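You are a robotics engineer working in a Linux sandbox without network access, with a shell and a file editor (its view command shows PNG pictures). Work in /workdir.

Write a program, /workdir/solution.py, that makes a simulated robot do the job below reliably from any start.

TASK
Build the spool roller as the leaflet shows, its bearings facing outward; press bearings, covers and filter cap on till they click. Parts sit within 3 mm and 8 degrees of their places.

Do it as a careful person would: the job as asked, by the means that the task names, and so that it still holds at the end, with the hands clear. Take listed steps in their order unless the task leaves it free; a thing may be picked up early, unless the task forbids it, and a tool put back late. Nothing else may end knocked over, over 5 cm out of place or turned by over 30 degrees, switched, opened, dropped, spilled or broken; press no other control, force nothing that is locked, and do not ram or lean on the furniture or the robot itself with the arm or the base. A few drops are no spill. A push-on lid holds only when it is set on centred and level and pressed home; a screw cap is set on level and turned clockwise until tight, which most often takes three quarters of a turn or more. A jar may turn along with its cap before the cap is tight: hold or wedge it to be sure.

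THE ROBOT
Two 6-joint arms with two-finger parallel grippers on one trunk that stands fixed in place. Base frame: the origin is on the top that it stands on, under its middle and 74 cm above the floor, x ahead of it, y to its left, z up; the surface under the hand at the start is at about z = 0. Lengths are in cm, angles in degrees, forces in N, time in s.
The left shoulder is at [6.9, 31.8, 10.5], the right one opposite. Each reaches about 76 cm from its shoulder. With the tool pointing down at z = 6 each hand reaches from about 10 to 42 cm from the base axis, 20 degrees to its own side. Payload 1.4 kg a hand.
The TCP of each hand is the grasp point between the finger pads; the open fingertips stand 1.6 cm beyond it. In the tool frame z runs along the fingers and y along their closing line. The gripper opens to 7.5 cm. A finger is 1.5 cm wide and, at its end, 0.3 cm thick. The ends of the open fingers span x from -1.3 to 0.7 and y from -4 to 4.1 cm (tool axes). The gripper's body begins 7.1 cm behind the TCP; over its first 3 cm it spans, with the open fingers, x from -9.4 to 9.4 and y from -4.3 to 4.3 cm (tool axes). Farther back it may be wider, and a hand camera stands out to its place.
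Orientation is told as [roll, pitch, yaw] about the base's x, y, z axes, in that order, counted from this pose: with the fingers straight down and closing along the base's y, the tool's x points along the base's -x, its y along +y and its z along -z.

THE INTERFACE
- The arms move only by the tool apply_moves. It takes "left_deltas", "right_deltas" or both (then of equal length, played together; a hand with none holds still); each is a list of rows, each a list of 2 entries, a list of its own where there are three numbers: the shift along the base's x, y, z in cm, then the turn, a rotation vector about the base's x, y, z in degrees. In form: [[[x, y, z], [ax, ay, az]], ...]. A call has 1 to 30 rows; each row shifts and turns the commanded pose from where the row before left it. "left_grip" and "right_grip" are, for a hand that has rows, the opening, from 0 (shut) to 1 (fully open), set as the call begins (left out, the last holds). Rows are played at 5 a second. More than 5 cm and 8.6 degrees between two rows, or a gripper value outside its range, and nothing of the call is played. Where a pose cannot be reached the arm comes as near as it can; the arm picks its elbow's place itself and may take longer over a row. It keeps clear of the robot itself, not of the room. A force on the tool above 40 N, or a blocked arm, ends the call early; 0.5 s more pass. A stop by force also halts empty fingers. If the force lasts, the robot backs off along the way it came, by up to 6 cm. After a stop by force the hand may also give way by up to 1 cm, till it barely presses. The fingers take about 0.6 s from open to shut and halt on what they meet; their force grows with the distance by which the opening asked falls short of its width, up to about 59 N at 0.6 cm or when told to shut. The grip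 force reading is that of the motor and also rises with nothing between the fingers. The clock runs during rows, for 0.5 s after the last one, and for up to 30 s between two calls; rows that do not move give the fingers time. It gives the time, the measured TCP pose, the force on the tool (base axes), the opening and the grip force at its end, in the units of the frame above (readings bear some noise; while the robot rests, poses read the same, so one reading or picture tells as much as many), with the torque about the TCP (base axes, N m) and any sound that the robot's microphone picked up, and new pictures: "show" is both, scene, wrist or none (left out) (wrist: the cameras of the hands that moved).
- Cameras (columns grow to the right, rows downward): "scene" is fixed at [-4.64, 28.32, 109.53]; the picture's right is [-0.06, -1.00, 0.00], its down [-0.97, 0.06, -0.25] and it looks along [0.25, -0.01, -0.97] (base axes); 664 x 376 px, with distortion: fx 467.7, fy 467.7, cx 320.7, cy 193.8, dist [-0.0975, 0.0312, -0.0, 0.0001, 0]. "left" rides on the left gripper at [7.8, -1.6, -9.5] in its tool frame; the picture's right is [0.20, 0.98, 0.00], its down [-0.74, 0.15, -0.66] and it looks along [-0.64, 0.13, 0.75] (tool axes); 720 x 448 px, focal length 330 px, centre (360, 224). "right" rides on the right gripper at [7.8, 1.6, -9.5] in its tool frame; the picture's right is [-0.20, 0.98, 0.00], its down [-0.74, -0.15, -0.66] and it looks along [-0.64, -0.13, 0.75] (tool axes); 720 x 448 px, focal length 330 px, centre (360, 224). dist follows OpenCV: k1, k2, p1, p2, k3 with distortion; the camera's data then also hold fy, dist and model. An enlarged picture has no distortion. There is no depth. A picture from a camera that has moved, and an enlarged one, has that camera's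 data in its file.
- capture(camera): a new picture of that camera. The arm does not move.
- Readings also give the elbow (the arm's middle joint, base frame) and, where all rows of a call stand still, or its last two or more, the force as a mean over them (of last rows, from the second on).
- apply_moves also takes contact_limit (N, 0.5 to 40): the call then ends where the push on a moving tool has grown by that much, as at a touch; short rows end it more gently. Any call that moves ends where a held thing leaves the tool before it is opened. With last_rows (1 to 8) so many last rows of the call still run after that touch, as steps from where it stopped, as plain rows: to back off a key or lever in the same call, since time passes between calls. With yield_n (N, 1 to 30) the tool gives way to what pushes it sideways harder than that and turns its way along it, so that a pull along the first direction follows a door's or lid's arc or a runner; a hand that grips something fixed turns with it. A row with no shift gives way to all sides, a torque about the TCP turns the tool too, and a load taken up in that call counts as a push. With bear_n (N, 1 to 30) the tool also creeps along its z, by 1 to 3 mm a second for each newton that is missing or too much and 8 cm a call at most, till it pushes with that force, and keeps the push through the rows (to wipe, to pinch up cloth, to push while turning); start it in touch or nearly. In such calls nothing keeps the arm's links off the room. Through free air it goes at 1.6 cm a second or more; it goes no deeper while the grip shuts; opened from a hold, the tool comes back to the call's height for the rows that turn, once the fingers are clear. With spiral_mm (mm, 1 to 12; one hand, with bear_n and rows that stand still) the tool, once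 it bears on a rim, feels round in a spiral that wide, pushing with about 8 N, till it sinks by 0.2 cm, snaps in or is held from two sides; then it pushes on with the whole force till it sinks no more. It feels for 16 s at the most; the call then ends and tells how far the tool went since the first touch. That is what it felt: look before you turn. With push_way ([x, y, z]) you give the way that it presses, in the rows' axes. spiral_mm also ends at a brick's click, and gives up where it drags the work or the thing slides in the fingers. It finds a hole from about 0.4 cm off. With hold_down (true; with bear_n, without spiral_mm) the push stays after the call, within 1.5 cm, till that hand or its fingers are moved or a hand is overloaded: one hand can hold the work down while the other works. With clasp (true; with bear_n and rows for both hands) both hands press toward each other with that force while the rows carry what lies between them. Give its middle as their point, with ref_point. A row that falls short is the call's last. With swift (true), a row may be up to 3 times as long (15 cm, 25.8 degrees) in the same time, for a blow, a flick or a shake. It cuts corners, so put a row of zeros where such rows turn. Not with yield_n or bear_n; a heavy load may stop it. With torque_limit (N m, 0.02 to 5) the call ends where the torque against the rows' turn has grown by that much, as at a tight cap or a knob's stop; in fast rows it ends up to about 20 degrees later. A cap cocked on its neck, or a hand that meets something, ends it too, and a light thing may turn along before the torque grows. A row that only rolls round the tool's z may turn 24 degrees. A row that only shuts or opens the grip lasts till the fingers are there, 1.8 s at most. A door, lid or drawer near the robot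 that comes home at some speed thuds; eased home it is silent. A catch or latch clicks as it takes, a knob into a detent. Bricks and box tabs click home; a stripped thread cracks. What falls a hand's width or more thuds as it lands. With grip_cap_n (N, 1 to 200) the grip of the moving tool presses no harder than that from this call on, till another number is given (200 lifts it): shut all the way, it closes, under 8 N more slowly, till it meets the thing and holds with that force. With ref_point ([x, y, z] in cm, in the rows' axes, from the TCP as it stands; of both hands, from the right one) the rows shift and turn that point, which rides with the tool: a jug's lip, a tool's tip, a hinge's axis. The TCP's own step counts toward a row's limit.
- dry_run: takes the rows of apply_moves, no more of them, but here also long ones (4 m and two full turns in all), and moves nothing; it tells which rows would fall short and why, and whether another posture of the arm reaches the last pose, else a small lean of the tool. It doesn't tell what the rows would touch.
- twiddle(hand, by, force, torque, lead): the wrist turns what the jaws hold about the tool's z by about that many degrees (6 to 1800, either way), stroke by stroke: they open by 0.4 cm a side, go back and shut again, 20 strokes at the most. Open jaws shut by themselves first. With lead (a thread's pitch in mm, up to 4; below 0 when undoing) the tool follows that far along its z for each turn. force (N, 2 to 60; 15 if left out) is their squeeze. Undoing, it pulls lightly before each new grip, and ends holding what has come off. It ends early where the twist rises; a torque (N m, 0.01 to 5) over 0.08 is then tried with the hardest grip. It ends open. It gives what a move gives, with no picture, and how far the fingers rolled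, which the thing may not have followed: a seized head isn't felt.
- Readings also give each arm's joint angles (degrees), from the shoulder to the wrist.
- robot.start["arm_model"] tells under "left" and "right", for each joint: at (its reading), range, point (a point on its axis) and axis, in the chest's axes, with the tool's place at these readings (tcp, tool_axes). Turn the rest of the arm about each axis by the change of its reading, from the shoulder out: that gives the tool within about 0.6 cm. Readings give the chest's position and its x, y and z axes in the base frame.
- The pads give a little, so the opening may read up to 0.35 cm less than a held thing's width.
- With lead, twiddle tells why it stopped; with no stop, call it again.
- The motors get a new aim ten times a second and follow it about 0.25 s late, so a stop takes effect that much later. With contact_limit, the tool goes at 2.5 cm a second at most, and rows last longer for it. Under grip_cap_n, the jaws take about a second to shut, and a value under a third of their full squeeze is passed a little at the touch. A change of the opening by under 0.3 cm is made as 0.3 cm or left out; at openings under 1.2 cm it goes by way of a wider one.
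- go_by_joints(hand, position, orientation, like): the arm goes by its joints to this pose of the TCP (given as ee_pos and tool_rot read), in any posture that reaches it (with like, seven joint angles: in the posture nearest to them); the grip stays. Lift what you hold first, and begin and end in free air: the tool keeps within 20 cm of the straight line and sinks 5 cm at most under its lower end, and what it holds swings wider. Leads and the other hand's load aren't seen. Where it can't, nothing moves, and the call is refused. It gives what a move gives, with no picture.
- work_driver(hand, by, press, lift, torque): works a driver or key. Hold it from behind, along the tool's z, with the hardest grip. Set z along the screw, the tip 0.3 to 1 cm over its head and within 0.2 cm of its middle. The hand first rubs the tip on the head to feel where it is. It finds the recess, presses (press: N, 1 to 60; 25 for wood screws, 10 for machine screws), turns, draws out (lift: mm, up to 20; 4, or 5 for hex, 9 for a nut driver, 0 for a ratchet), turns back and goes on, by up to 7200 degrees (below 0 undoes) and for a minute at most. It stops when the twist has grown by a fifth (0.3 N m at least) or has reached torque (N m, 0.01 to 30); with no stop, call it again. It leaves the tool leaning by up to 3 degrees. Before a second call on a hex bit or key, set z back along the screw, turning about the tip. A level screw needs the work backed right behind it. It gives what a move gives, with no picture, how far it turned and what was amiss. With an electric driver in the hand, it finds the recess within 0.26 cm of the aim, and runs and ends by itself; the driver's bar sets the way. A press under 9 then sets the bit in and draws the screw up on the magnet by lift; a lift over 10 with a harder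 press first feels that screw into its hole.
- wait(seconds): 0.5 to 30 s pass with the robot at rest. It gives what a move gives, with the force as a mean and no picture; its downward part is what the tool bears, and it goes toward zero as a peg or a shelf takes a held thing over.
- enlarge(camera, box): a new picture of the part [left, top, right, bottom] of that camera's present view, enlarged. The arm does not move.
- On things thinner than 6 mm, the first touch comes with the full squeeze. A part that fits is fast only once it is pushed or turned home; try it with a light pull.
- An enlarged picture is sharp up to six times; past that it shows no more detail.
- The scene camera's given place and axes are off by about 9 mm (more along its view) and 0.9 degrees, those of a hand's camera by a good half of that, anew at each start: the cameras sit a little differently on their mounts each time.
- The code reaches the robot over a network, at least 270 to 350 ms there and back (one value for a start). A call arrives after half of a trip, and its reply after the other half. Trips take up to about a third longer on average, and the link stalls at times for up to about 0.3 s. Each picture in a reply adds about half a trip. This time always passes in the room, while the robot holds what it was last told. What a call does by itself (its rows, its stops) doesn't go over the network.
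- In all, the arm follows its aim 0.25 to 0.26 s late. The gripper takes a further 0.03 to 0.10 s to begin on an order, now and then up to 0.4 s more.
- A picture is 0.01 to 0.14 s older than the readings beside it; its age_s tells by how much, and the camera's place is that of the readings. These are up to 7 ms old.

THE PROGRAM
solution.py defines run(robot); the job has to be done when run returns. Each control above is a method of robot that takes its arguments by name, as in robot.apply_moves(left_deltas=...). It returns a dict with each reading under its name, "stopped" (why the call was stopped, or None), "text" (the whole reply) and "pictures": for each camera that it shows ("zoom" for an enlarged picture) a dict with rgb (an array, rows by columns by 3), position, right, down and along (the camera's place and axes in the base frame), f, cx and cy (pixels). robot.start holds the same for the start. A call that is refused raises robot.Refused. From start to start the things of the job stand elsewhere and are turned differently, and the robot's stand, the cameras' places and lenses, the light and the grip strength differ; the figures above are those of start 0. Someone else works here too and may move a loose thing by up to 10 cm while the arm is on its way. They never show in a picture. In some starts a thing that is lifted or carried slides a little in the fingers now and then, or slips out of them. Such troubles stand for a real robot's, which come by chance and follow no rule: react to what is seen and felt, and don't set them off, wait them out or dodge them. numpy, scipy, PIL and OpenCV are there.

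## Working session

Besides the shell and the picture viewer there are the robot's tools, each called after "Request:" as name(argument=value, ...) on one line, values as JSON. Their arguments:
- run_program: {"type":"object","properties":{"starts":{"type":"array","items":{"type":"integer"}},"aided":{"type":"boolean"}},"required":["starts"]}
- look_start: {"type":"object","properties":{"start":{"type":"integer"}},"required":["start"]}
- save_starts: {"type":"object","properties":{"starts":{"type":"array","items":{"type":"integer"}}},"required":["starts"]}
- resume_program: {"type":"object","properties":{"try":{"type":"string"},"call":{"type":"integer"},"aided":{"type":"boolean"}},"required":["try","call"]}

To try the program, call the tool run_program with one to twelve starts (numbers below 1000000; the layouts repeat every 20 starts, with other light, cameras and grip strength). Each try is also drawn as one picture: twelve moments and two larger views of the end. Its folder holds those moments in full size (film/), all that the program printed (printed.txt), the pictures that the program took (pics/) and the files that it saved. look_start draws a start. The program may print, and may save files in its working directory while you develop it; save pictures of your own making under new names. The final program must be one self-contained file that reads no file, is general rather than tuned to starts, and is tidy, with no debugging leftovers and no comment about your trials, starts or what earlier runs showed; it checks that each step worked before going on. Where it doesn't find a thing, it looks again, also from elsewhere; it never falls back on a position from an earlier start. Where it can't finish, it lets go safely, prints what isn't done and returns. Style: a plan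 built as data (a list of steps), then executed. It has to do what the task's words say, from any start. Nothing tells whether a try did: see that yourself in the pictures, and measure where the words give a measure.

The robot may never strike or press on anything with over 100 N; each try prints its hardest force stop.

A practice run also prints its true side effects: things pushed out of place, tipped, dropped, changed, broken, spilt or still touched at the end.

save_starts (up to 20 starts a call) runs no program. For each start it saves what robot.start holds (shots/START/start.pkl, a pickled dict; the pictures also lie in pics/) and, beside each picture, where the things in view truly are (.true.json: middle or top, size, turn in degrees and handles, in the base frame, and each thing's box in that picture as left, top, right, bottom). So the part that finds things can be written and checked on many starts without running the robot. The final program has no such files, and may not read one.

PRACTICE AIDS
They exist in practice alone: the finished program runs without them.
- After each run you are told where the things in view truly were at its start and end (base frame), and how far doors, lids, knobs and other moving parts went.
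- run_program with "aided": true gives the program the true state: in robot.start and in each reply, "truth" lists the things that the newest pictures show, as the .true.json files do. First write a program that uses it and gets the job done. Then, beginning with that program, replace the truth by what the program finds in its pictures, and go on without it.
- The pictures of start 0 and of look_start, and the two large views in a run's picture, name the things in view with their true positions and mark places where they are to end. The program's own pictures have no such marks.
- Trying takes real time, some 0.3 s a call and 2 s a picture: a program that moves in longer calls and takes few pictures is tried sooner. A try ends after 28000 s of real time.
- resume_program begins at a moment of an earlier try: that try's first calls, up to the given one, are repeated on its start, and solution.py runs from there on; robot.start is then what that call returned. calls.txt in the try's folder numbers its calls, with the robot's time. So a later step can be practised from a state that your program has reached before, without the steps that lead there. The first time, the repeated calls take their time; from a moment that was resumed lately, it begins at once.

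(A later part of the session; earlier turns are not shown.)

```bash
cd /workdir && cat src/40_arm.py src/45_grasps.py src/50_hand.py
```

```text
# ---------------------------------------------------------------- the arms and the room they need

SIDE = {"left": 1, "right": -1}
OTHER = {"left": "right", "right": "left"}
JOINT_LOW, JOINT_HIGH = np.array([-148, -88, 2, -88, 2, -118]), np.array([173, 118, 175, 88, 178, 118])
UPPER_ARM, FOREARM, WRIST_DROP = 26.4, np.array([24.5, 0, 6]), 7.395
WRIST = np.array([-4.4, 0, -16.64])     # in tool axes


def shoulder(side):
    return np.array([6, 30 * SIDE[side], 10.5])


def joints_for(side, tool):
    """The six joint angles for a pose of the tool, or for each of many. NaN where it is out of reach."""
    sign, axes = SIDE[side], tool[..., :3, :3]
    x, y, z = np.moveaxis(tool[..., :3, 3] + axes @ WRIST - shoulder(side), -1, 0)
    swing = np.arctan2(y, x)
    cos, sin = np.cos(swing)[..., None], np.sin(swing)[..., None]
    outward, sideways = cos * axes[..., 0, :] + sin * axes[..., 1, :], cos * axes[..., 1, :] - sin * axes[..., 0, :]
    pitch = np.arctan2(-outward[..., 2], -axes[..., 2, 2])
    bend, roll = np.arcsin(np.clip(sideways[..., 2], -1, 1)), np.arctan2(-sideways[..., 0], sideways[..., 1])
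    out, up = np.hypot(x, y) - 2 + WRIST_DROP * np.sin(pitch), z + WRIST_DROP * np.cos(pitch)
    forearm = size(FOREARM)
    with np.errstate(invalid="ignore"):
        fold = np.arccos((out ** 2 + up ** 2 - UPPER_ARM ** 2 - forearm ** 2) / (2 * UPPER_ARM * forearm))
    lift = np.arctan2(out, up) - np.arctan2(forearm * np.sin(fold), UPPER_ARM + forearm * np.cos(fold))
    fold = fold + np.arctan2(FOREARM[2], FOREARM[0])
    return np.degrees(np.stack([-sign * swing, lift, fold, pitch + np.pi - lift - fold,
                                np.pi / 2 + sign * bend, sign * roll], -1))


def joint_room(joints):
    """How far each joint is from its nearer stop."""
    return np.nan_to_num(np.minimum(joints - JOINT_LOW, JOINT_HIGH - joints), nan=-99.0)


def links_for(side, joints):
    """The poses of the upper arm, the forearm, the wrist link and the tool."""
    sign = SIDE[side]
    upper = pose(shoulder(side), turn(-sign * joints[0] * Z)) @ pose(2 * X, turn(joints[1] * Y))
    fore = upper @ pose(UPPER_ARM * Z, turn((joints[2] - 90) * Y))
    wrist = fore @ pose(FOREARM, turn((joints[3] - 90) * Y))
    rolled = pose(-WRIST_DROP * Z, turn(sign * (joints[4] - 90) * X) @ turn(sign * joints[5] * Z) @ turn(180 * Y))
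    return upper, fore, wrist, wrist @ rolled @ pose(-WRIST)


def chain(first, last, count):
    """A row of balls; a ball is x, y, z and radius."""
    return np.linspace(first, last, count)


def carried(where, balls):
    """The balls at a pose, or at each of many poses in turn."""
    places = balls[:, :3] @ np.swapaxes(where[..., :3, :3], -1, -2) + where[..., None, :3, 3]
    return np.c_[places.reshape(-1, 3), np.resize(balls[:, 3], places.size // 3)]


LINK_BALLS = [chain((0, 0, 0, 5), (0, 0, UPPER_ARM, 5), 6),
              chain((5, 0, 6, 4), (*FOREARM, 4), 6),
              np.array([(4, 0, -2, 3), (4, 0, -WRIST_DROP, 3.4), (7.5, 0, -WRIST_DROP, 3.4)])]


@lru_cache(None)
def hand_balls(opening):
    """Balls that fill the fingers, the gripper's body and the camera, in tool axes, with room for a lean."""
    fingers, z = [], TIP[2] - 0.15
    while z > -7.5:
        front, back, inner, outer = (np.interp(z, FINGER[:, 0], column) for column in FINGER.T[1:])
        r, back = (outer - inner) / 2, min(back, np.interp(z, (-6.2, 0), (-9.6, 0)))
        count = int((front - back) / (2 * r)) + 1
        fingers += [chain((back + r, side * (opening / 2 + inner + r), z, r),
                          (front - r, side * (opening / 2 + inner + r), z, r), count) for side in (1, -1)]
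        z -= 1.7 * r
    body = [chain((-8, y, -8.6, 1.8), (-0.6, y, -8.6, 1.8), 4) for y in (-3, 0, 3)]
    motors = [chain((-4.4, 0, -11, 3.4), (-4.4, 0, -17.5, 3.4), 3), [(-8, 0, -11.5, 2.4)]]
    camera = [chain((9, -1.6, -11.2, 1.9), (9, 1.6, -11.2, 1.9), 2), chain((0, 0, -13, 1), (6.5, 0, -12, 1.8), 4)]
    balls = np.concatenate(fingers + body + motors + camera)
    balls[:, 3] += 0.03 * size(balls[:, :3] - TIP)
    return balls


def arm_balls(side, joints, hand):
    """All balls of an arm at these angles; `hand` holds those that ride with the tool."""
    return np.concatenate([carried(link, balls) for link, balls in zip(links_for(side, joints), LINK_BALLS + [hand])])


def gap_between(balls, others):
    return (cdist(balls[:, :3], others[:, :3]) - balls[:, 3:] - others[:, 3]).min()


Box = namedtuple("Box", "where half corner")     # its upright edges are rounded by `corner`


def gap_to_boxes(balls, boxes):
    """For each ball, the gap to the nearest box."""
    where, half, corner = (np.array(column) for column in zip(*boxes))
    beyond = np.abs((balls[None, :, :3] - where[:, None, :3, 3]) @ where[:, :3, :3]) - half[:, None]
    x, y, z = beyond[..., 0] + corner[:, None], beyond[..., 1] + corner[:, None], beyond[..., 2]

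    def joined(a, b):
        return np.hypot(np.maximum(a, 0), np.maximum(b, 0)) + np.minimum(np.maximum(a, b), 0)

    return joined(joined(x, y) - corner[:, None], z).min(0) - balls[:, 3]


def boxes_of(kind, where):
    boxes = []
    for piece in SHAPES[kind].pieces:
        low, high = piece.min(0), piece.max(0)
        half = (high - low) / 2
        is_round = abs(half[0] - half[1]) < 0.01
        boxes.append(Box(where @ pose(low + half), half, half[0] * is_round))
    return boxes


@lru_cache(None)
def balls_of(kind):
    """Balls round the edges of a part."""
    ends = SHAPES[kind].ends
    points = np.linspace(ends[:, 0], ends[:, 1], 12).reshape(-1, 3)
    points = points[np.unique(np.rint(points / 1.2), axis=0, return_index=True)[1]]
    return np.c_[points, np.full(len(points), 0.2)]


BENCH = Box(pose((30, 0, -10)), (99, 150, 11.5), 0)     # as high as the boards on it
CAMERA_STAND = [Box(pose((0, 0, 0)), (5.5, 5.5, 11), 5.5), Box(pose((-2, 0, 40)), (4, 4, 40), 4)]


def find_way(start, goal, room, wanted):
    """Joint angles to pass through, so that `room(joints)` stays above `wanted`, or grows from a tight end."""
    tight = [min(wanted, room(end) - 0.3) for end in (start, goal)]

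    def is_free(a, b):
        shares = np.linspace(0, 1, int(np.abs(b - a).max() / 4) + 2)
        for share in sorted(shares, key=lambda s: (4 * s + 0.1) % 1):
            at = a + (b - a) * share
            least = min(wanted, *(low + 0.04 * np.abs(at - end).max() for low, end in zip(tight, (start, goal))))
            if room(at) < least:
                return False
        return True

    if is_free(start, goal):
        return [goal]
    trees = [[[start]], [[goal]]]
    for draw in range(400):
        spread = min(1, 0.25 + draw / 60) * np.array([25, 15, 20, 25, 25, 30])
        via = start + (goal - start) * RANDOM.random(6) + RANDOM.normal([0, -5, -5, 0, 0, 0], spread)
        via = np.clip(via, JOINT_LOW + 3, JOINT_HIGH - 3)
        nearest = [min(tree, key=lambda way: size(way[-1] - via) + 25 * len(way)) for tree in trees]
        linked = [room(via) > wanted and is_free(way[-1], via) for way in nearest]
        if all(linked):
            return nearest[0][1:] + [via] + nearest[1][::-1]
        for tree, way, link in zip(trees, nearest, linked):
            tree += [way + [via]] * int(link)
    return None


# ---------------------------------------------------------------- grasps and hand-overs

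# `tool` is the hand's pose in the part's frame, `width` what the fingers then span, `gap` their opening on the way.
Grasp = namedtuple("Grasp", "name tool width gap cost")


def grasps_at(name, tip, along, closing, width, gap, cost=0.0, rolls=(0, 180), yaws=(0,), leans=(0,)):
    """Grasps with the finger ends at `tip`: rolled about the hand's z, leant about its y, yawed about the part's z."""
    return [Grasp(name, spin(yaw * Z) @ frame(tip, closing, along) @ spin(roll * Z)
                  @ pose((0.005 * lean, 0, -0.007 * abs(lean)), turn(lean * Y)) @ pose(-TIP),
                  width, gap, cost + abs(lean) / 4) for lean in leans for yaw in yaws for roll in rolls]


def round_grasps(top, bottom, side):
    """Each argument is the height of the finger ends on the part's axis, and the part's width there."""
    grasps = (grasps_at("mount", top[0] * Z, -Z, Y, top[1], top[1] + 1.4, rolls=ALL_ROUND, leans=LEANS)
              + grasps_at("bottom", bottom[0] * Z, Z, Y, bottom[1], bottom[1] + 1.4, rolls=ALL_ROUND, leans=LEANS))
    for along in (turn(lean * Y) @ -X for lean in (0, -30, 30)):
        grasps += grasps_at("side", side[0] * Z + 0.6 * along, along, Y, side[1], side[1] + 1.4, yaws=ALL_ROUND)
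    return grasps


LEANS = (0, -25, 25)
ALL_ROUND = range(0, 360, 30)
GRASPS = {
    "cheek": (grasps_at("mount", (0, -0.6, 0), -Y, Z, 0.6, 2.4)
              + grasps_at("edges", (0, -0.85, -0.18), -Z, Y, 4.9, 6.1, leans=LEANS)
              + grasps_at("back", (0, -0.85, 0.25), Z, Y, 4.9, 6.1)
              + [grasp for end in (-1, 1) for grasp in
                 grasps_at("pin", (end * PIN_X, 0, 0.45), -Z, X, 0.72, 2.4, cost=15)
                 + grasps_at("corner", (end * 3.2, -1.0, 0), (-end, 1, 0), Z, 0.6, 2.4)]),
    "cover": (grasps_at("mount", (0, -0.4, 0.42), -Y, Z, 1.3, 2.6, yaws=(0, 180))
              + grasps_at("rib", (2.0, 0, 0.4), -Z, Y, 1.2, 2.4, yaws=(0, 180), leans=LEANS)
              + grasps_at("edges", (3.8, 0, -0.14), -Z, Y, 2.8, 4.2, cost=4, yaws=(0, 180), leans=LEANS)
              + grasps_at("back", (3.3, 0, 0.3), Z, Y, 2.8, 4.2, yaws=(0, 180))
              + grasps_at("end", (3.4, 0, 0), -X, Z, 0.47, 2.2, yaws=(0, 180))),
    "bearing": (grasps_at("mount", (0.6, 0, 0), -X, Z, 0.7, 1.9, yaws=ALL_ROUND)
                + grasps_at("lying", -0.27 * Z, -Z, Y, 2.2, 3.6, rolls=ALL_ROUND)
                + grasps_at("lying", 0.27 * Z, Z, Y, 2.2, 3.6, rolls=ALL_ROUND)),
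    "cup": round_grasps((-0.05, 2.8), (-0.55, 1.8), (0.2, 2.8)),
    "plug": round_grasps((0.5, 2.0), (-0.5, 2.0), (0, 2.0)),
    "cap": round_grasps((-0.3, 3.1), (-0.2, 3.1), (-0.2, 3.1)),
}
BACK_OFF = 4.5       # a hand comes in straight from this far
MEETING_LOW, MEETING_HIGH = np.array([11, -10, 6.5]), np.array([36, 16, 24])


def backed(tool, distance):
    return tool @ pose(-distance * Z)


def hands_fit(giving, taking):
    """The least gap between the hands while one comes in open, and then the other leaves open."""
    return min(gap_between(carried(holder.tool, hand_balls(holder.width)),
                           carried(backed(mover.tool, distance), hand_balls(mover.gap)))
               for holder, mover in ((giving, taking), (taking, giving)) for distance in (0, 0.6, 1.5, BACK_OFF))


def find_meeting(kind, grasps, boxes, rounds=4):
    """A low pose of the part at which both hands have their grasps (a dict by side), and its cost."""
    def reach_cost(parts):
        cost = parts[:, 2, 3] + 0.25 * size(parts[:, :2, 3] - (16, 2))
        for side, grasp in grasps.items():
            for distance in (0, BACK_OFF):
                room = joint_room(joints_for(side, parts @ backed(grasp.tool, distance)))
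                cost += 0.02 * (np.maximum(18 - room, 0) ** 2).sum(1) + 100 * (room.min(1) < 5)
        return cost

    def room_cost(parts):
        balls = np.concatenate([balls_of(kind)] + [carried(backed(grasp.tool, distance), hand_balls(grasp.gap)[-50:])
                                                   for grasp in grasps.values() for distance in (0, BACK_OFF)])
        gaps = gap_to_boxes(carried(parts, balls), boxes).reshape(len(parts), -1).min(1)
        return 4 * np.maximum(3 - gaps, 0) + 100 * (gaps < 1.2)

    def scattered(places, turns):
        parts = np.tile(np.eye(4), (len(places), 1, 1))
        parts[:, :3, 3], parts[:, :3, :3] = places, turns
        return parts

    parts = scattered(RANDOM.uniform(MEETING_LOW, MEETING_HIGH, (8000, 3)), Rotation.random(8000, RANDOM).as_matrix())
    parts = parts[np.argsort(reach_cost(parts) - parts[:, 2, 3])[:150]]
    for spread in 0.75 ** np.arange(rounds * 2):
        costs = reach_cost(parts) + room_cost(parts)
        order = np.argsort(costs)
        best, cost = parts[order[0]], costs[order[0]]
        seeds = parts[np.repeat(order[:10], 10)]
        turns = Rotation.from_rotvec(RANDOM.normal(0, 0.2 * spread, (100, 3))).as_matrix() @ seeds[:, :3, :3]
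        places = np.clip(RANDOM.normal(seeds[:, :3, 3], 3 * spread), MEETING_LOW, MEETING_HIGH)
        parts = np.r_[seeds[::10], scattered(places, turns)]
    return best, cost if cost < 100 else np.inf


@lru_cache(None)
def takers(kind, giving):
    """The grasps, by number, with which the other hand can take over from this one, each with a rough cost."""
    options, grasps = [], GRASPS[kind]
    for number, taking in enumerate(grasps):
        spread = angle(grasps[giving].tool[:3, 2], taking.tool[:3, 2])
        gap = hands_fit(grasps[giving], taking) if spread > 55 else 0
        if gap > 0.05:
            options.append((number, 8 + taking.cost + max(0, spread - 110) / 6 + 40 * max(0, 0.4 - gap)))
    return options


def plan_route(kind, starts, toll, end_cost, boxes):
    """The best chain of holds (side, grasp number) from one of the `starts` (cost, hold); or None.
    `toll(hold)` is the cost of taking a hold, `end_cost(route)` that of ending with this route."""
    queue, routes, reached = [(cost + toll(hold), [hold]) for cost, hold in starts], [], set()
    heapq.heapify(queue)

    @lru_cache(None)
    def meeting_cost(*holds):
        return find_meeting(kind, {side: GRASPS[kind][number] for side, number in holds}, boxes, 2)[1]

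    while queue and len(routes) < 8:
        cost, route = heapq.heappop(queue)
        total = cost + end_cost(route)
        for pair in zip(route, route[1:]):
            total += meeting_cost(*pair) if total < np.inf else 0
        if total < np.inf:
            routes.append((total, route))
        elif len(route) < 3 and route[-1] not in reached:
            reached.add(route[-1])
            side, number = route[-1]
            for taking, more in takers(kind, number):
                heapq.heappush(queue, (cost + more + toll((OTHER[side], taking)), route + [(OTHER[side], taking)]))
    return min(routes)[1] if routes else None


# ---------------------------------------------------------------- one hand

class Setback(Exception):
    """Something did not go as it should; the step is tried again."""


class Thing:
    def __init__(self, kind, where, sure=1.0):
        self.kind, self.where, self.sure = kind, where, sure

    @property
    def place(self):
        return self.where[:3, 3]

    @property
    def outline(self):
        return apply(self.where, SHAPES[self.kind].corners)


FULL_OPENING = 7.5


def tool_reading(reply, side):
    axes = Rotation.from_euler("xyz", reply[side + "_tool_rot"], degrees=True).as_matrix()
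    return pose(reply[side + "_ee_pos"], axes @ turn(180 * Y))


class Hand:
    """An arm with its gripper and camera. `tool` is its pose as read, `aim` as commanded."""

    def __init__(self, bench, side):
        self.bench, self.robot, self.side = bench, bench.robot, side
        self.read(self.robot.start)
        self.aim = self.tool
        self.load, self.held, self.grasp = None, None, None     # a thing, its pose in tool axes, the grasp's number
        self.way_back = []                                      # poses that lead out of a tight place, last first
        shot = self.robot.start["pictures"][side]
        axes = Rotation.from_matrix(np.column_stack([shot["right"], shot["down"], shot["along"]])).as_matrix()
        self.lens = Picture(shot, inv(self.tool) @ pose(shot["position"], axes), wood_tint(shot["rgb"]))

    @property
    def other(self):
        return self.bench.hands[OTHER[self.side]]

    def read(self, reply):
        self.tool, self.width = tool_reading(reply, self.side), reply[self.side + "_grip_width"]

    def balls(self, opening=None):
        balls = hand_balls(round(self.width if opening is None else opening, 1))
        return np.r_[balls, carried(self.held, balls_of(self.load.kind))] if self.load else balls

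    def play(self, aims, opening=None, **options):
        """Commands these poses, one a row. A stop that was not asked for is a setback."""
        if opening is not None:
            options[self.side + "_grip"] = float(np.clip(opening / FULL_OPENING, 0, 1))
        for first in range(0, len(aims), 30):
            some = aims[first:first + 30]
            rows = [step_between(a, b).reshape(2, 3).tolist() for a, b in zip([self.aim] + some, some)]
            reply = self.bench.listen(self.robot.apply_moves(**{self.side + "_deltas": rows}, **options))
            self.read(reply)
            self.other.read(reply)
            trouble = reply["stopped"] or "out of reach" in reply["text"] and f"the {self.side} hand fell short"
            self.aim = self.tool if trouble else some[-1]
            if self.load and self.width < 0.15:
                self.lose_load()
            if trouble and "contact_limit" not in options:
                raise Setback(trouble)

    def lose_load(self):
        thing, self.load = self.load, None
        thing.where = pose((self.tool @ self.held)[:3, 3] * [1, 1, 0] + Z)
        self.bench.loose.append(thing)
        raise Setback(f"the {thing.kind} slipped out of the {self.side} hand")

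    def glide(self, goal, pace=1.5, **options):
        """Goes straight to `goal`, `pace` cm a row."""
        step = step_between(self.aim, goal)
        count = int(max(size(step[:3]) / pace, size(step[3:]) / min(8, 5 * pace))) + 1
        self.play([nudged(self.aim, step * (k + 1) / count) for k in range(count)] + [goal], **options)

    def settle(self, goal, tolerance=0.1):
        """Goes to `goal` and makes up for what the joints' friction leaves over, but does not force its way.
        The tolerance may differ along the tool's axes."""
        for attempt in range(4):
            miss = step_between(self.tool, goal)
            if size(miss[:3] @ goal[:3, :3] / tolerance) < 1 and size(miss[3:]) < 10 * np.max(tolerance):
                break
            lead = step_between(self.tool, self.aim) * (attempt > 0 or size(miss[:3]) < 0.8)
            self.glide(nudged(goal, lead / max(1, size(lead[:3]) / 0.7)), 1)

    def grip(self, opening, force=200):
        self.play([self.aim] * 2, opening, grip_cap_n=force)

    def room(self, boxes, opening=None, alone=False):
        """A function that gives the least gap round this arm at given joint angles."""
        hand = self.balls(opening)
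        other = arm_balls(self.other.side, joints_for(self.other.side, self.other.tool), self.other.balls())

        def gap(joints):
            balls = arm_balls(self.side, joints, hand)
            return min(gap_to_boxes(balls[2:], boxes).min(), np.inf if alone else gap_between(balls, other) - 1,
                       gap_between(balls[-len(hand):], balls[:4]))

        return gap

    def travel(self, goal, opening=None):
        """Goes to `goal` round all that is in the way."""
        start, end = joints_for(self.side, self.aim), joints_for(self.side, goal)
        room = self.room(self.bench.boxes(), max(self.width, opening or 0))
        way = find_way(start, end, room, 2.5) if joint_room(end).min() > 0 else None
        if not way:
            raise Setback(f"the {self.side} hand finds no way")
        aims = [self.aim]
        for a, b in zip([start] + way, way):
            for joints in np.linspace(a, b, int(np.abs(b - a).max() * 2) + 2):
                aim = links_for(self.side, joints)[-1]
                step = step_between(aims[-1], aim)
                if size(step[:3]) > 3 or size(step[3:]) > 6.5:
                    aims.append(aim)
        self.play(aims[1:] + [goal] * 2, opening)
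        self.aim = nudged(self.aim, step_between(self.aim, self.tool) / 2)

    def back_out(self):
        while self.way_back:
            self.glide(self.way_back.pop(), 0.8)

    def park(self):
        """Gets out of the other hand's way."""
        berth = pointing_down((19, 31 * SIDE[self.side] + 4, 14), 0)
        if size(step_between(self.tool, berth)) > 6:
            self.travel(berth)

    def look(self, points=None, margin=0.8):
        """A picture from this hand's camera, enlarged round these points if any are given."""
        if points is None:
            shot = self.bench.listen(self.robot.capture(camera=self.side))["pictures"][self.side]
        else:
            points = apply(inv(self.tool), points)
            pixels, extent = np.clip(self.lens.pixels(points), 0, self.lens.extent), self.lens.extent
            border = 2 * margin * self.lens.focal / size(points - self.lens.eye[:3, 3]).mean()
            half = extent / 2 * np.clip(((np.ptp(pixels, axis=0) + border) / extent).max(), 1 / 6, 1)
            middle = np.clip((pixels.min(0) + pixels.max(0)) / 2, half, extent - half)
            box = np.r_[middle - half, middle + half].round().tolist()
            shot = self.bench.listen(self.robot.enlarge(camera=self.side, box=box))["pictures"]["zoom"]
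        return Picture(shot, self.tool @ self.lens.eye, self.lens.tint, [(hand_shape(round(self.width, 1)), self.tool)])

    def find_camera(self):
        """Finds how the camera sits on its mount, from the open fingers in its view."""
        fingers = fingers_shape(self.width)
        picture = self.look(apply(self.tool, fingers.corners), 0.3)
        picture.blockers = []
        seen, match, _ = fit(picture, [(fingers, pose())], self.tool, (0.5, 0.4))
        if match < 0.5:
            raise Setback(f"the {self.side} camera does not show its fingers")
        self.lens.eye = inv(seen) @ picture.eye
```

```bash
cd /workdir && cat src/60_bench.py src/70_fetch.py
```

```text
# ---------------------------------------------------------------- what lies on the bench

# Where a hand goes to look round: x, y and yaw, at LOOKOUT_HEIGHT.
LOOKOUTS = {"right": [(18, -18, 10), (19, -2, 5)], "left": [(19, 59, 5), (21, 45, 5), (23, 31, 0), (20, 17, -5)]}
MORE_LOOKOUTS = [("right", 13, -6, 70), ("left", 13, 14, -75), ("left", 14, 50, 60), ("left", 29, 52, 30),
                 ("left", 32, 36, 0), ("left", 30, 20, -20), ("right", 30, -8, 30), ("right", 29, -24, 0),
                 ("right", 20, -40, -40), ("left", 23, 36, -100), ("left", 23, 26, 95), ("right", 23, -34, 95)]
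LOOKOUT_HEIGHT = 14


def pointing_down(place, yaw):
    return pose(place, turn(yaw * Z) @ turn(180 * Y))


class Bench:
    """Both hands, and all that they have seen."""

    def __init__(self, robot):
        self.robot = robot
        self.hands = {side: Hand(self, side) for side in SIDE}
        self.base = None
        self.loose = []        # things that lie about
        self.fitted = {}       # by their steps' names: things on the base, posed in its frame
        self.paper = {}        # by strips of 4 cm in y: each x at which the leaflet's foot was seen
        self.failed = Counter()     # how often each kind of thing was tried in vain with each hold
        self.clicks = 0
        self.surveyed = False

    def listen(self, reply):
        self.clicks += sum(str(reply.get("heard")).count(word) for word in ("snap", "click"))
        return reply

    def assembly(self):
        """The shapes of the base and of all that is on it, posed in its frame."""
        return [(SHAPES["base"], pose())] + [(SHAPES[thing.kind], thing.where) for thing in self.fitted.values()]

    def boxes(self, without=None):
        """All that the arms must keep off."""
        if not self.surveyed:
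            return [BENCH, *CAMERA_STAND, Box(pose((60, 0, 0)), (43, 150, 9), 0)]
        boxes = [BENCH, *CAMERA_STAND]
        for strip, feet in self.paper.items():
            boxes.append(Box(pose((np.median(feet), 4 * strip, 0), turn(20 * Y)) @ pose((10, 0, 10)), (10, 3, 20), 0))
        if self.base is not None:
            boxes += boxes_of("base", self.base)
        for thing in self.fitted.values():
            boxes += boxes_of(thing.kind, self.base @ thing.where)
        return boxes + [box for thing in self.loose if thing is not without
                        for box in boxes_of(thing.kind, thing.where)]

    def note_leaflet(self, picture):
        paper = (picture.paint("paper") > 0.5).astype(np.uint8) * picture.open_view()
        paper = cv2.morphologyEx(paper, cv2.MORPH_OPEN, np.ones((3, 3), np.uint8))
        count, labels, stats, _ = cv2.connectedComponentsWithStats(grown(paper, 2))
        for label in np.flatnonzero(stats[1:, cv2.CC_STAT_AREA] > 2500) + 1:
            rows, columns = np.nonzero(labels == label)
            places = picture.ground(np.c_[columns, rows], 0)
            nearer = picture.pixels(places - 1.5 * X)[:, None]
            on_bench = np.concatenate([sample(picture.paint("wood") * picture.open_view(), nearer[k:k + 30000])[:, 0]
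                                       for k in range(0, len(nearer), 30000)]) > 0.5
            places = places[on_bench & (size(places - picture.eye[:3, 3]) < 55) & (places[:, 0] > 38)]
            strips = np.rint(places[:, 1] / 4).astype(int)
            for strip in np.unique(strips):
                if (strips == strip).sum() > 20:
                    self.paper.setdefault(strip, []).append(np.median(places[strips == strip, 0]))

    def fit_assembly(self, picture, guess, slack):
        """Fits the base with all that is on it. The cheeks may lean and rock in their slots."""
        carriers = [None] + [(STEP_NAMED[name].cheek or STEP_NAMED[name]).name for name in self.fitted]
        plays = [Play([k for k, name in enumerate(carriers) if name == cheek.name], apply(cheek.seat, (0, -2.6, 0)),
                      (0, 0.03, 0.12, 3, 3, 0.3)) for cheek in (NEAR, FAR) if cheek.name in self.fitted]
        base, match, parts = fit(picture, self.assembly(), guess, slack, plays)
        in_view = (picture.silhouette(SHAPES["base"], base) * picture.open_view()).sum() > (picture.focal / 4.5) ** 2
        return Fitting(base, match * (in_view and angle(base[:3, 2], Z) < 12 and abs(base[2, 3]) < 4), parts)

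    def find_base(self, picture, slack=(1.2, 4)):
        """Finds the base where it was, or else anywhere in the picture. Tells whether it did."""
        results = [self.fit_assembly(picture, self.base, slack) if self.base is not None else Fitting(None, 0, [])]
        if results[0].match < 0.78:
            for patch, place in patches(picture, "base"):
                guess = identify(picture, "base", patch, place, 1)[0]
                middle, yaw = guess[:3, 3] * [1, 1, 0], heading(guess[:3, 0])
                results += [self.fit_assembly(picture, pose(middle, turn((yaw + flip) * Z)), (1.2, 4))
                            for flip in (0, 180)]
        base, match, parts = max(results, key=lambda result: result.match)
        if match > 0.7:
            self.base = base
            for thing, (_, at) in zip(self.fitted.values(), parts[1:]):
                thing.where = at
        return match > 0.7

    def scan(self, hand):
        """Takes a whole picture, brings what is known up to date with it, and gives the loose things in it."""
        picture = hand.look()
        if not self.surveyed:
            self.note_leaflet(picture)
        self.find_base(picture)
        picture = picture.behind([(SHAPES[thing.kind], self.base @ thing.where) for thing in self.fitted.values()])
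        seen = []
        for kind in {step.kind: 0 for step in PLAN if step.name not in self.fitted}:
            for patch, place in patches(picture, kind):
                foot = np.median(self.paper.get(round(place[1] / 4), [55]))
                if 3 < place[0] < foot and size(place - picture.eye[:3, 3]) < 45:
                    where, sure = identify(picture, kind, patch, place, 1)
                    if sure > 0.3:
                        seen.append(Thing(kind, where, sure))
        fresh = []
        for thing in sorted(seen, key=lambda thing: -thing.sure):
            if all(size(thing.place[:2] - other.place[:2]) > 1.8 for other in fresh):
                fresh.append(thing)
        self.loose = fresh + [old for old in self.loose if all(
            new.kind != old.kind or size(new.place[:2] - old.place[:2]) > (3.5 if new.kind == "bearing" else 6)
            for new in fresh)]
        return fresh

    def look_from(self, side, x, y, yaw):
        hand = self.hands[side]
        hand.other.park()
        hand.travel(pointing_down((x, y, LOOKOUT_HEIGHT), yaw), 1.5)
        self.scan(hand)

    def survey(self):
        for side, lookouts in LOOKOUTS.items():
            hand = self.hands[side]
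            for number, (x, y, yaw) in enumerate(lookouts):
                hand.travel(pointing_down((x, y, LOOKOUT_HEIGHT), yaw), 1.5 if number else FULL_OPENING)
                if number == 0:
                    hand.find_camera()
                    hand.grip(1.5)
                self.scan(hand)
            hand.park()
        for lookout in MORE_LOOKOUTS:
            if self.base is None:
                self.look_from(*lookout)
        if self.base is None:
            raise Setback("the base is nowhere to be seen")
        self.surveyed = True


# ---------------------------------------------------------------- fetching a part

SURE = 0.3
SPINS = [spin(yaw * Z) for yaw in range(0, 360, 2)]
FLIPS = SPINS + [turned @ spin(180 * X) for turned in SPINS]
# The turns that leave a part as it is.
ALIKE = {"cheek": SPINS[:1], "cover": SPINS[::90], "bearing": FLIPS, "plug": FLIPS, "cup": SPINS, "cap": SPINS}


def nearest_alike(kind, where, wanted):
    """Of the poses at which the part looks as it does at `where`, the one turned most like `wanted`."""
    options = where @ np.array(ALIKE[kind])
    return options[(options[:, :3, :3] * wanted[:3, :3]).sum((1, 2)).argmax()]


def sight(hand, thing, slack):
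    """Finds anew where a thing is."""
    where, sure = follow(hand.look(thing.outline, 0.5 + 2 * slack[0]), thing.kind, thing.where, slack)
    if sure < SURE:
        raise Setback(f"the {thing.kind} is not where it was")
    thing.where = nearest_alike(thing.kind, where, thing.where)


def sight_held(hand):
    """Finds how the load sits in the fingers. It can only slide and swing between the pads."""
    thing = hand.load
    thing.where = hand.tool @ hand.held
    picture = hand.look(thing.outline, 0.8)
    pads = hand.tool @ frame(Z, Y, (Z - hand.lens.eye[:3, 3]) * [1, 0, 1])     # its z is the way of the view
    where, sure = locate(picture, thing.kind, thing.where, (0.15, 0.04, 0, 1, 0, 1), pads)
    for swing in (0, 0, -15, 15, -35, 35):
        if sure < 0.55:
            guess = pads @ spin(swing * Y) @ inv(pads) @ thing.where
            slid, surer = locate(picture, thing.kind, guess, (0.4, 0.04, 0.3, 1, 8, 1), pads)
            if surer > sure + 0.08:
                where, sure = slid, surer
    if sure < 0.2:
        raise Setback(f"the {thing.kind} does not show in the {hand.side} hand")
    thing.where = nearest_alike(thing.kind, where, thing.where)
    hand.held = inv(hand.tool) @ thing.where


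def sight_offered(hand, thing, slack):
    """Finds anew where the thing is that the other hand holds out. Each camera shows the other's fingers."""
    giver = hand.other
    anchor, middle = giver.tool @ giver.held, apply(thing.where @ inv(giver.held), TIP)
    picture = hand.look(np.r_[thing.outline, [middle]], 2.5 + 2 * slack[0])
    tips = apply(anchor @ inv(thing.where), [middle, apply(hand.tool, TIP), apply(hand.tool, -2 * Z)])
    back = LookBack(giver.look(tips, 2 + 2 * slack[0]).behind([(SHAPES[thing.kind], anchor)]), anchor,
                    fingers_shape(hand.width), hand.tool)
    both, results = [(SHAPES[thing.kind], pose()), (fingers_shape(giver.width), inv(giver.held))], []
    for spread in (0, 0, 0.5, 1, 1, 1.5, 1.5, 1.5, 1.5):
        if len(results) < 3 or max(result.match for result in results) < 0.78:
            guess = pose(RANDOM.normal(0, spread * slack[0], 3)) @ thing.where
            results.append(fit(picture, both, guess, slack, back=back))
    where, match, _ = max(results, key=lambda result: result.match)
    if match < 0.6:
        raise Setback(f"the {hand.side} camera does not show the {thing.kind} in the other hand")
    thing.where = where


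def take(hand, thing, number, sighting):
    """Brings the open fingers round the thing, steering by the camera, and shuts them."""
    grasp = GRASPS[thing.kind][number]
    hand.bench.failed[thing.kind, hand.side, number] += 1
    hand.travel(backed(thing.where @ grasp.tool, BACK_OFF), grasp.gap)
    sighting(hand, thing, (1.2, 5))
    for distance, tolerance in ((2.2, np.full(3, 0.4)), (0, np.array([0.2, 0.25, 0.12]))):
        hand.way_back = [backed(thing.where @ grasp.tool, BACK_OFF)]
        for _ in range(3):
            hand.settle(backed(thing.where @ grasp.tool, distance), 0.7 * tolerance)
            sighting(hand, thing, (tolerance[0], 3))
            miss = step_between(pose(), inv(hand.tool) @ backed(thing.where @ grasp.tool, distance))
            if size(miss[:3] / tolerance) < 1 and size(miss[3:]) < 5:
                break
        if size(miss[:3] / tolerance) > 2.5:
            raise Setback(f"the {hand.side} hand does not get to the {thing.kind}")
    hand.grip(0, FITS[thing.kind].squeeze)
    if not max(0.15, grasp.width - 0.5) < hand.width < grasp.width + 0.25:
        hand.grip(grasp.gap)
        raise Setback(f"the fingers did not close on the {thing.kind} as they should")
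    if hand.other.load:
        with suppress(Setback):
            sighting(hand, thing, (0.2, 2))
    slip = step_between(inv(grasp.tool), inv(hand.tool) @ thing.where) * [1, 0, 1, 0, 1, 0]
    hand.load, hand.held, hand.grasp, hand.way_back = thing, nudged(inv(grasp.tool), slip), number, []
    hand.bench.failed[thing.kind, hand.side, number] -= 1


def let_go(hand, opening):
    hand.load, hand.way_back = None, [backed(hand.aim, BACK_OFF)]
    hand.grip(opening)
    hand.back_out()


def pick_up(hand, thing, number):
    take(hand, thing, number, sight)
    hand.bench.loose.remove(thing)
    hand.glide(pose(BACK_OFF * Z) @ hand.aim, 1)
    sight_held(hand)


def hand_over(giver, number):
    taker, thing = giver.other, giver.load
    giving, taking = GRASPS[thing.kind][giver.grasp], GRASPS[thing.kind][number]
    grasps = {giver.side: giving._replace(tool=inv(giver.held)), taker.side: taking}
    meeting, cost = find_meeting(thing.kind, grasps, giver.bench.boxes())
    if cost == np.inf:
        raise Setback("there is no room to change hands")
    taker.park()
    giver.travel(meeting @ inv(giver.held))
    sight_held(giver)
    take(taker, thing, number, sight_offered)
    let_go(giver, giving.gap)
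    giver.park()
    sight_held(taker)


def set_down(hand):
    """Lays the load on a free patch of the bench."""
    thing, bench = hand.load, hand.bench
    hand.other.park()
    spots = np.array([(x, y, 1, 0) for x in (13, 15, 17) for y in range(-6, 15, 2)], float)
    spot = spots[np.minimum(gap_to_boxes(spots, bench.boxes()[1:]), 9).argmax(), :2]
    tool = pointing_down((*spot, 0), -80 * SIDE[hand.side])
    tool[2, 3] = 3 - carried(tool, hand.balls())[:, 2].min()
    hand.travel(tool)
    hand.glide(pose(-5 * Z) @ hand.aim, 0.2, contact_limit=5)
    thing.where = hand.tool @ hand.held
    bench.loose.append(thing)
    let_go(hand, hand.width + 1.2)


def vantage(hand, place):
    """The cost and the pose of the hand's best view of this place, just ahead of its fingers."""
    room, options = hand.room(hand.bench.boxes(), alone=True), [(np.inf, None)]
    outward = turn(heading(place - shoulder(hand.side)) * Z)
    for lean in (0, 12, 25, 40, -15, -30):
        for roll in (0, -45, 45, -90, 90):
            tool = backed(pose(place, outward @ turn(-lean * Y)) @ pointing_down((0, 0, 0), roll), 9)
            joints = joints_for(hand.side, tool)
            if joint_room(joints).min() > 3 and room(joints) > 1:
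                options.append((abs(lean) / 5 + abs(roll) / 45 + 3 * max(0, 3.5 - room(joints))
                                + 1.5 * RANDOM.random() + 2 * (hand.side == "left"), tool))
    return min(options, key=lambda option: option[0])


def examine(bench, thing):
    """Has a close look where the thing is believed to be. Gives what it finds of that kind, with its exact pose."""
    for _ in range(3):
        place = thing.place * [1, 1, 0] + 2 * Z
        cost, tool, hand = min(((*vantage(h, place), h) for h in bench.hands.values()), key=lambda view: view[0])
        if tool is not None:
            hand.other.park()
            hand.travel(tool, 1.5)
        bench.loose.remove(thing)
        fresh = [new for new in bench.scan(hand) if new.kind == thing.kind] if tool is not None else []
        if not fresh:
            return None
        thing = min(fresh, key=lambda new: size(new.place - place))
        if size(thing.place - place) < 5:
            break
    picture = hand.look(thing.outline, 1.2)
    results = [identify(picture, thing.kind, patch, place, 2) for patch, place in patches(picture, thing.kind)
               if size(place - thing.place) < 3.5] + [locate(picture, thing.kind, thing.where, (0.4, 8))]
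    thing.where, thing.sure = max(results, key=lambda result: result[1])
    if thing.sure > 0.4:
        return thing
    bench.loose.remove(thing)
    return None


def find(bench, kind):
    """A loose thing of this kind. If none is where it was seen, the hands look round for it."""
    lookouts = [(side, *lookout) for side in LOOKOUTS for lookout in LOOKOUTS[side]] + MORE_LOOKOUTS
    for lookout in [None] + lookouts:
        if lookout:
            bench.look_from(*lookout)
        for _ in range(4):
            known = [thing for thing in bench.loose if thing.kind == kind]
            thing = known and examine(bench, max(known, key=lambda thing: thing.sure))
            if thing:
                return thing
    raise Setback(f"no {kind} is to be seen")


def reach_cost(side, tool):
    """What it costs to come down to this pose of the tool and to leave it again."""
    lean = angle(tool[:3, 2], -Z)
    room = joint_room(joints_for(side, np.array([tool, backed(tool, BACK_OFF), pose(BACK_OFF * Z) @ tool]))).min()
    return lean / 3 + max(0, 15 - room) if lean < 45 and room > 3 else np.inf


def picks_for(bench, thing):
    """The holds with which the thing can be picked up, each with its cost."""
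    picks, boxes = [], bench.boxes(thing)[1:]
    for side in SIDE:
        for number, grasp in enumerate(GRASPS[thing.kind]):
            tool = thing.where @ grasp.tool
            if reach_cost(side, tool) < np.inf:
                balls = arm_balls(side, joints_for(side, tool), hand_balls(grasp.gap))
                gap = gap_to_boxes(balls, boxes).min()
                if gap > -0.2 and (balls[:, 2] - balls[:, 3]).min() > thing.outline[:, 2].min() - 0.3:
                    cost = grasp.cost + reach_cost(side, tool) + 3 * max(0, 3 - gap) + 40 * max(0, 0.5 - gap)
                    picks.append((cost, (side, number)))
    return picks


def mounting(bench, step, grasp):
    """The cost and the pose of the left hand's best way to hold a part at its seat with this grasp."""
    turns = ALIKE[step.kind][::len(ALIKE[step.kind]) // 90 and 15 or 1]
    tools = [bench.base @ step.seat @ turned @ grasp.tool for turned in turns]
    options = [(reach_cost("left", tool) + abs(joints_for("left", tool)[5]) / 20, tool) for tool in tools
               if angle(tool[:3, 2], -bench.base[:3, 2]) < 5]
    return min(options, key=lambda option: np.nan_to_num(option[0], nan=np.inf), default=(np.inf, None))


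def sits_well(hand):
    """Whether the load is still held as its grasp has it, so that the fingers won't be in the way."""
    slip = step_between(inv(GRASPS[hand.load.kind][hand.grasp].tool), hand.held)
    deeper = {"bearing": 0.19, "cup": 0.4, "plug": 0.6}.get(hand.load.kind, 0.9)
    return slip[2] > -deeper and abs(slip[0]) < 1.5 and size(slip[3:]) < 25


def fetch(bench, step):
    """Gets a part into the left hand, held so that it can be put in."""
    grasps, route = GRASPS[step.kind], []

    @lru_cache(None)
    def mounting_cost(side, number):
        return mounting(bench, step, grasps[number])[0] if side == "left" else np.inf

    def toll(hold):
        return sum(count * (8 + 4 * (number == hold[1])) for (kind, side, number), count in bench.failed.items()
                   if kind == step.kind and side == hold[0] and grasps[number].name == grasps[hold[1]].name)

    for _ in range(4):
        holder = next((hand for hand in bench.hands.values() if hand.load), None)
        if holder:
            if not route:
                sight_held(holder)
            if mounting_cost(holder.side, holder.grasp) < np.inf and sits_well(holder):
                return
            thing, starts = holder.load, [(0, (holder.side, holder.grasp))]
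        else:
            thing = find(bench, step.kind)
            starts = picks_for(bench, thing)
        route = plan_route(step.kind, starts, toll,
                           lambda holds: mounting_cost(*holds[-1]) if len(holds) > bool(holder) else np.inf,
                           bench.boxes(thing))
        if not starts:
            thing.sure = 0
            raise Setback(f"the {step.kind} cannot be got at")
        holds = route or [min(starts)[1]]
        if not holder:
            pick_up(bench.hands[holds[0][0]], thing, holds[0][1])
        for side, number in holds[1:]:
            hand_over(bench.hands[OTHER[side]], number)
        if not route:
            set_down(bench.hands[holds[0][0]])
    raise Setback(f"the {step.kind} does not come to sit well in the fingers")
```

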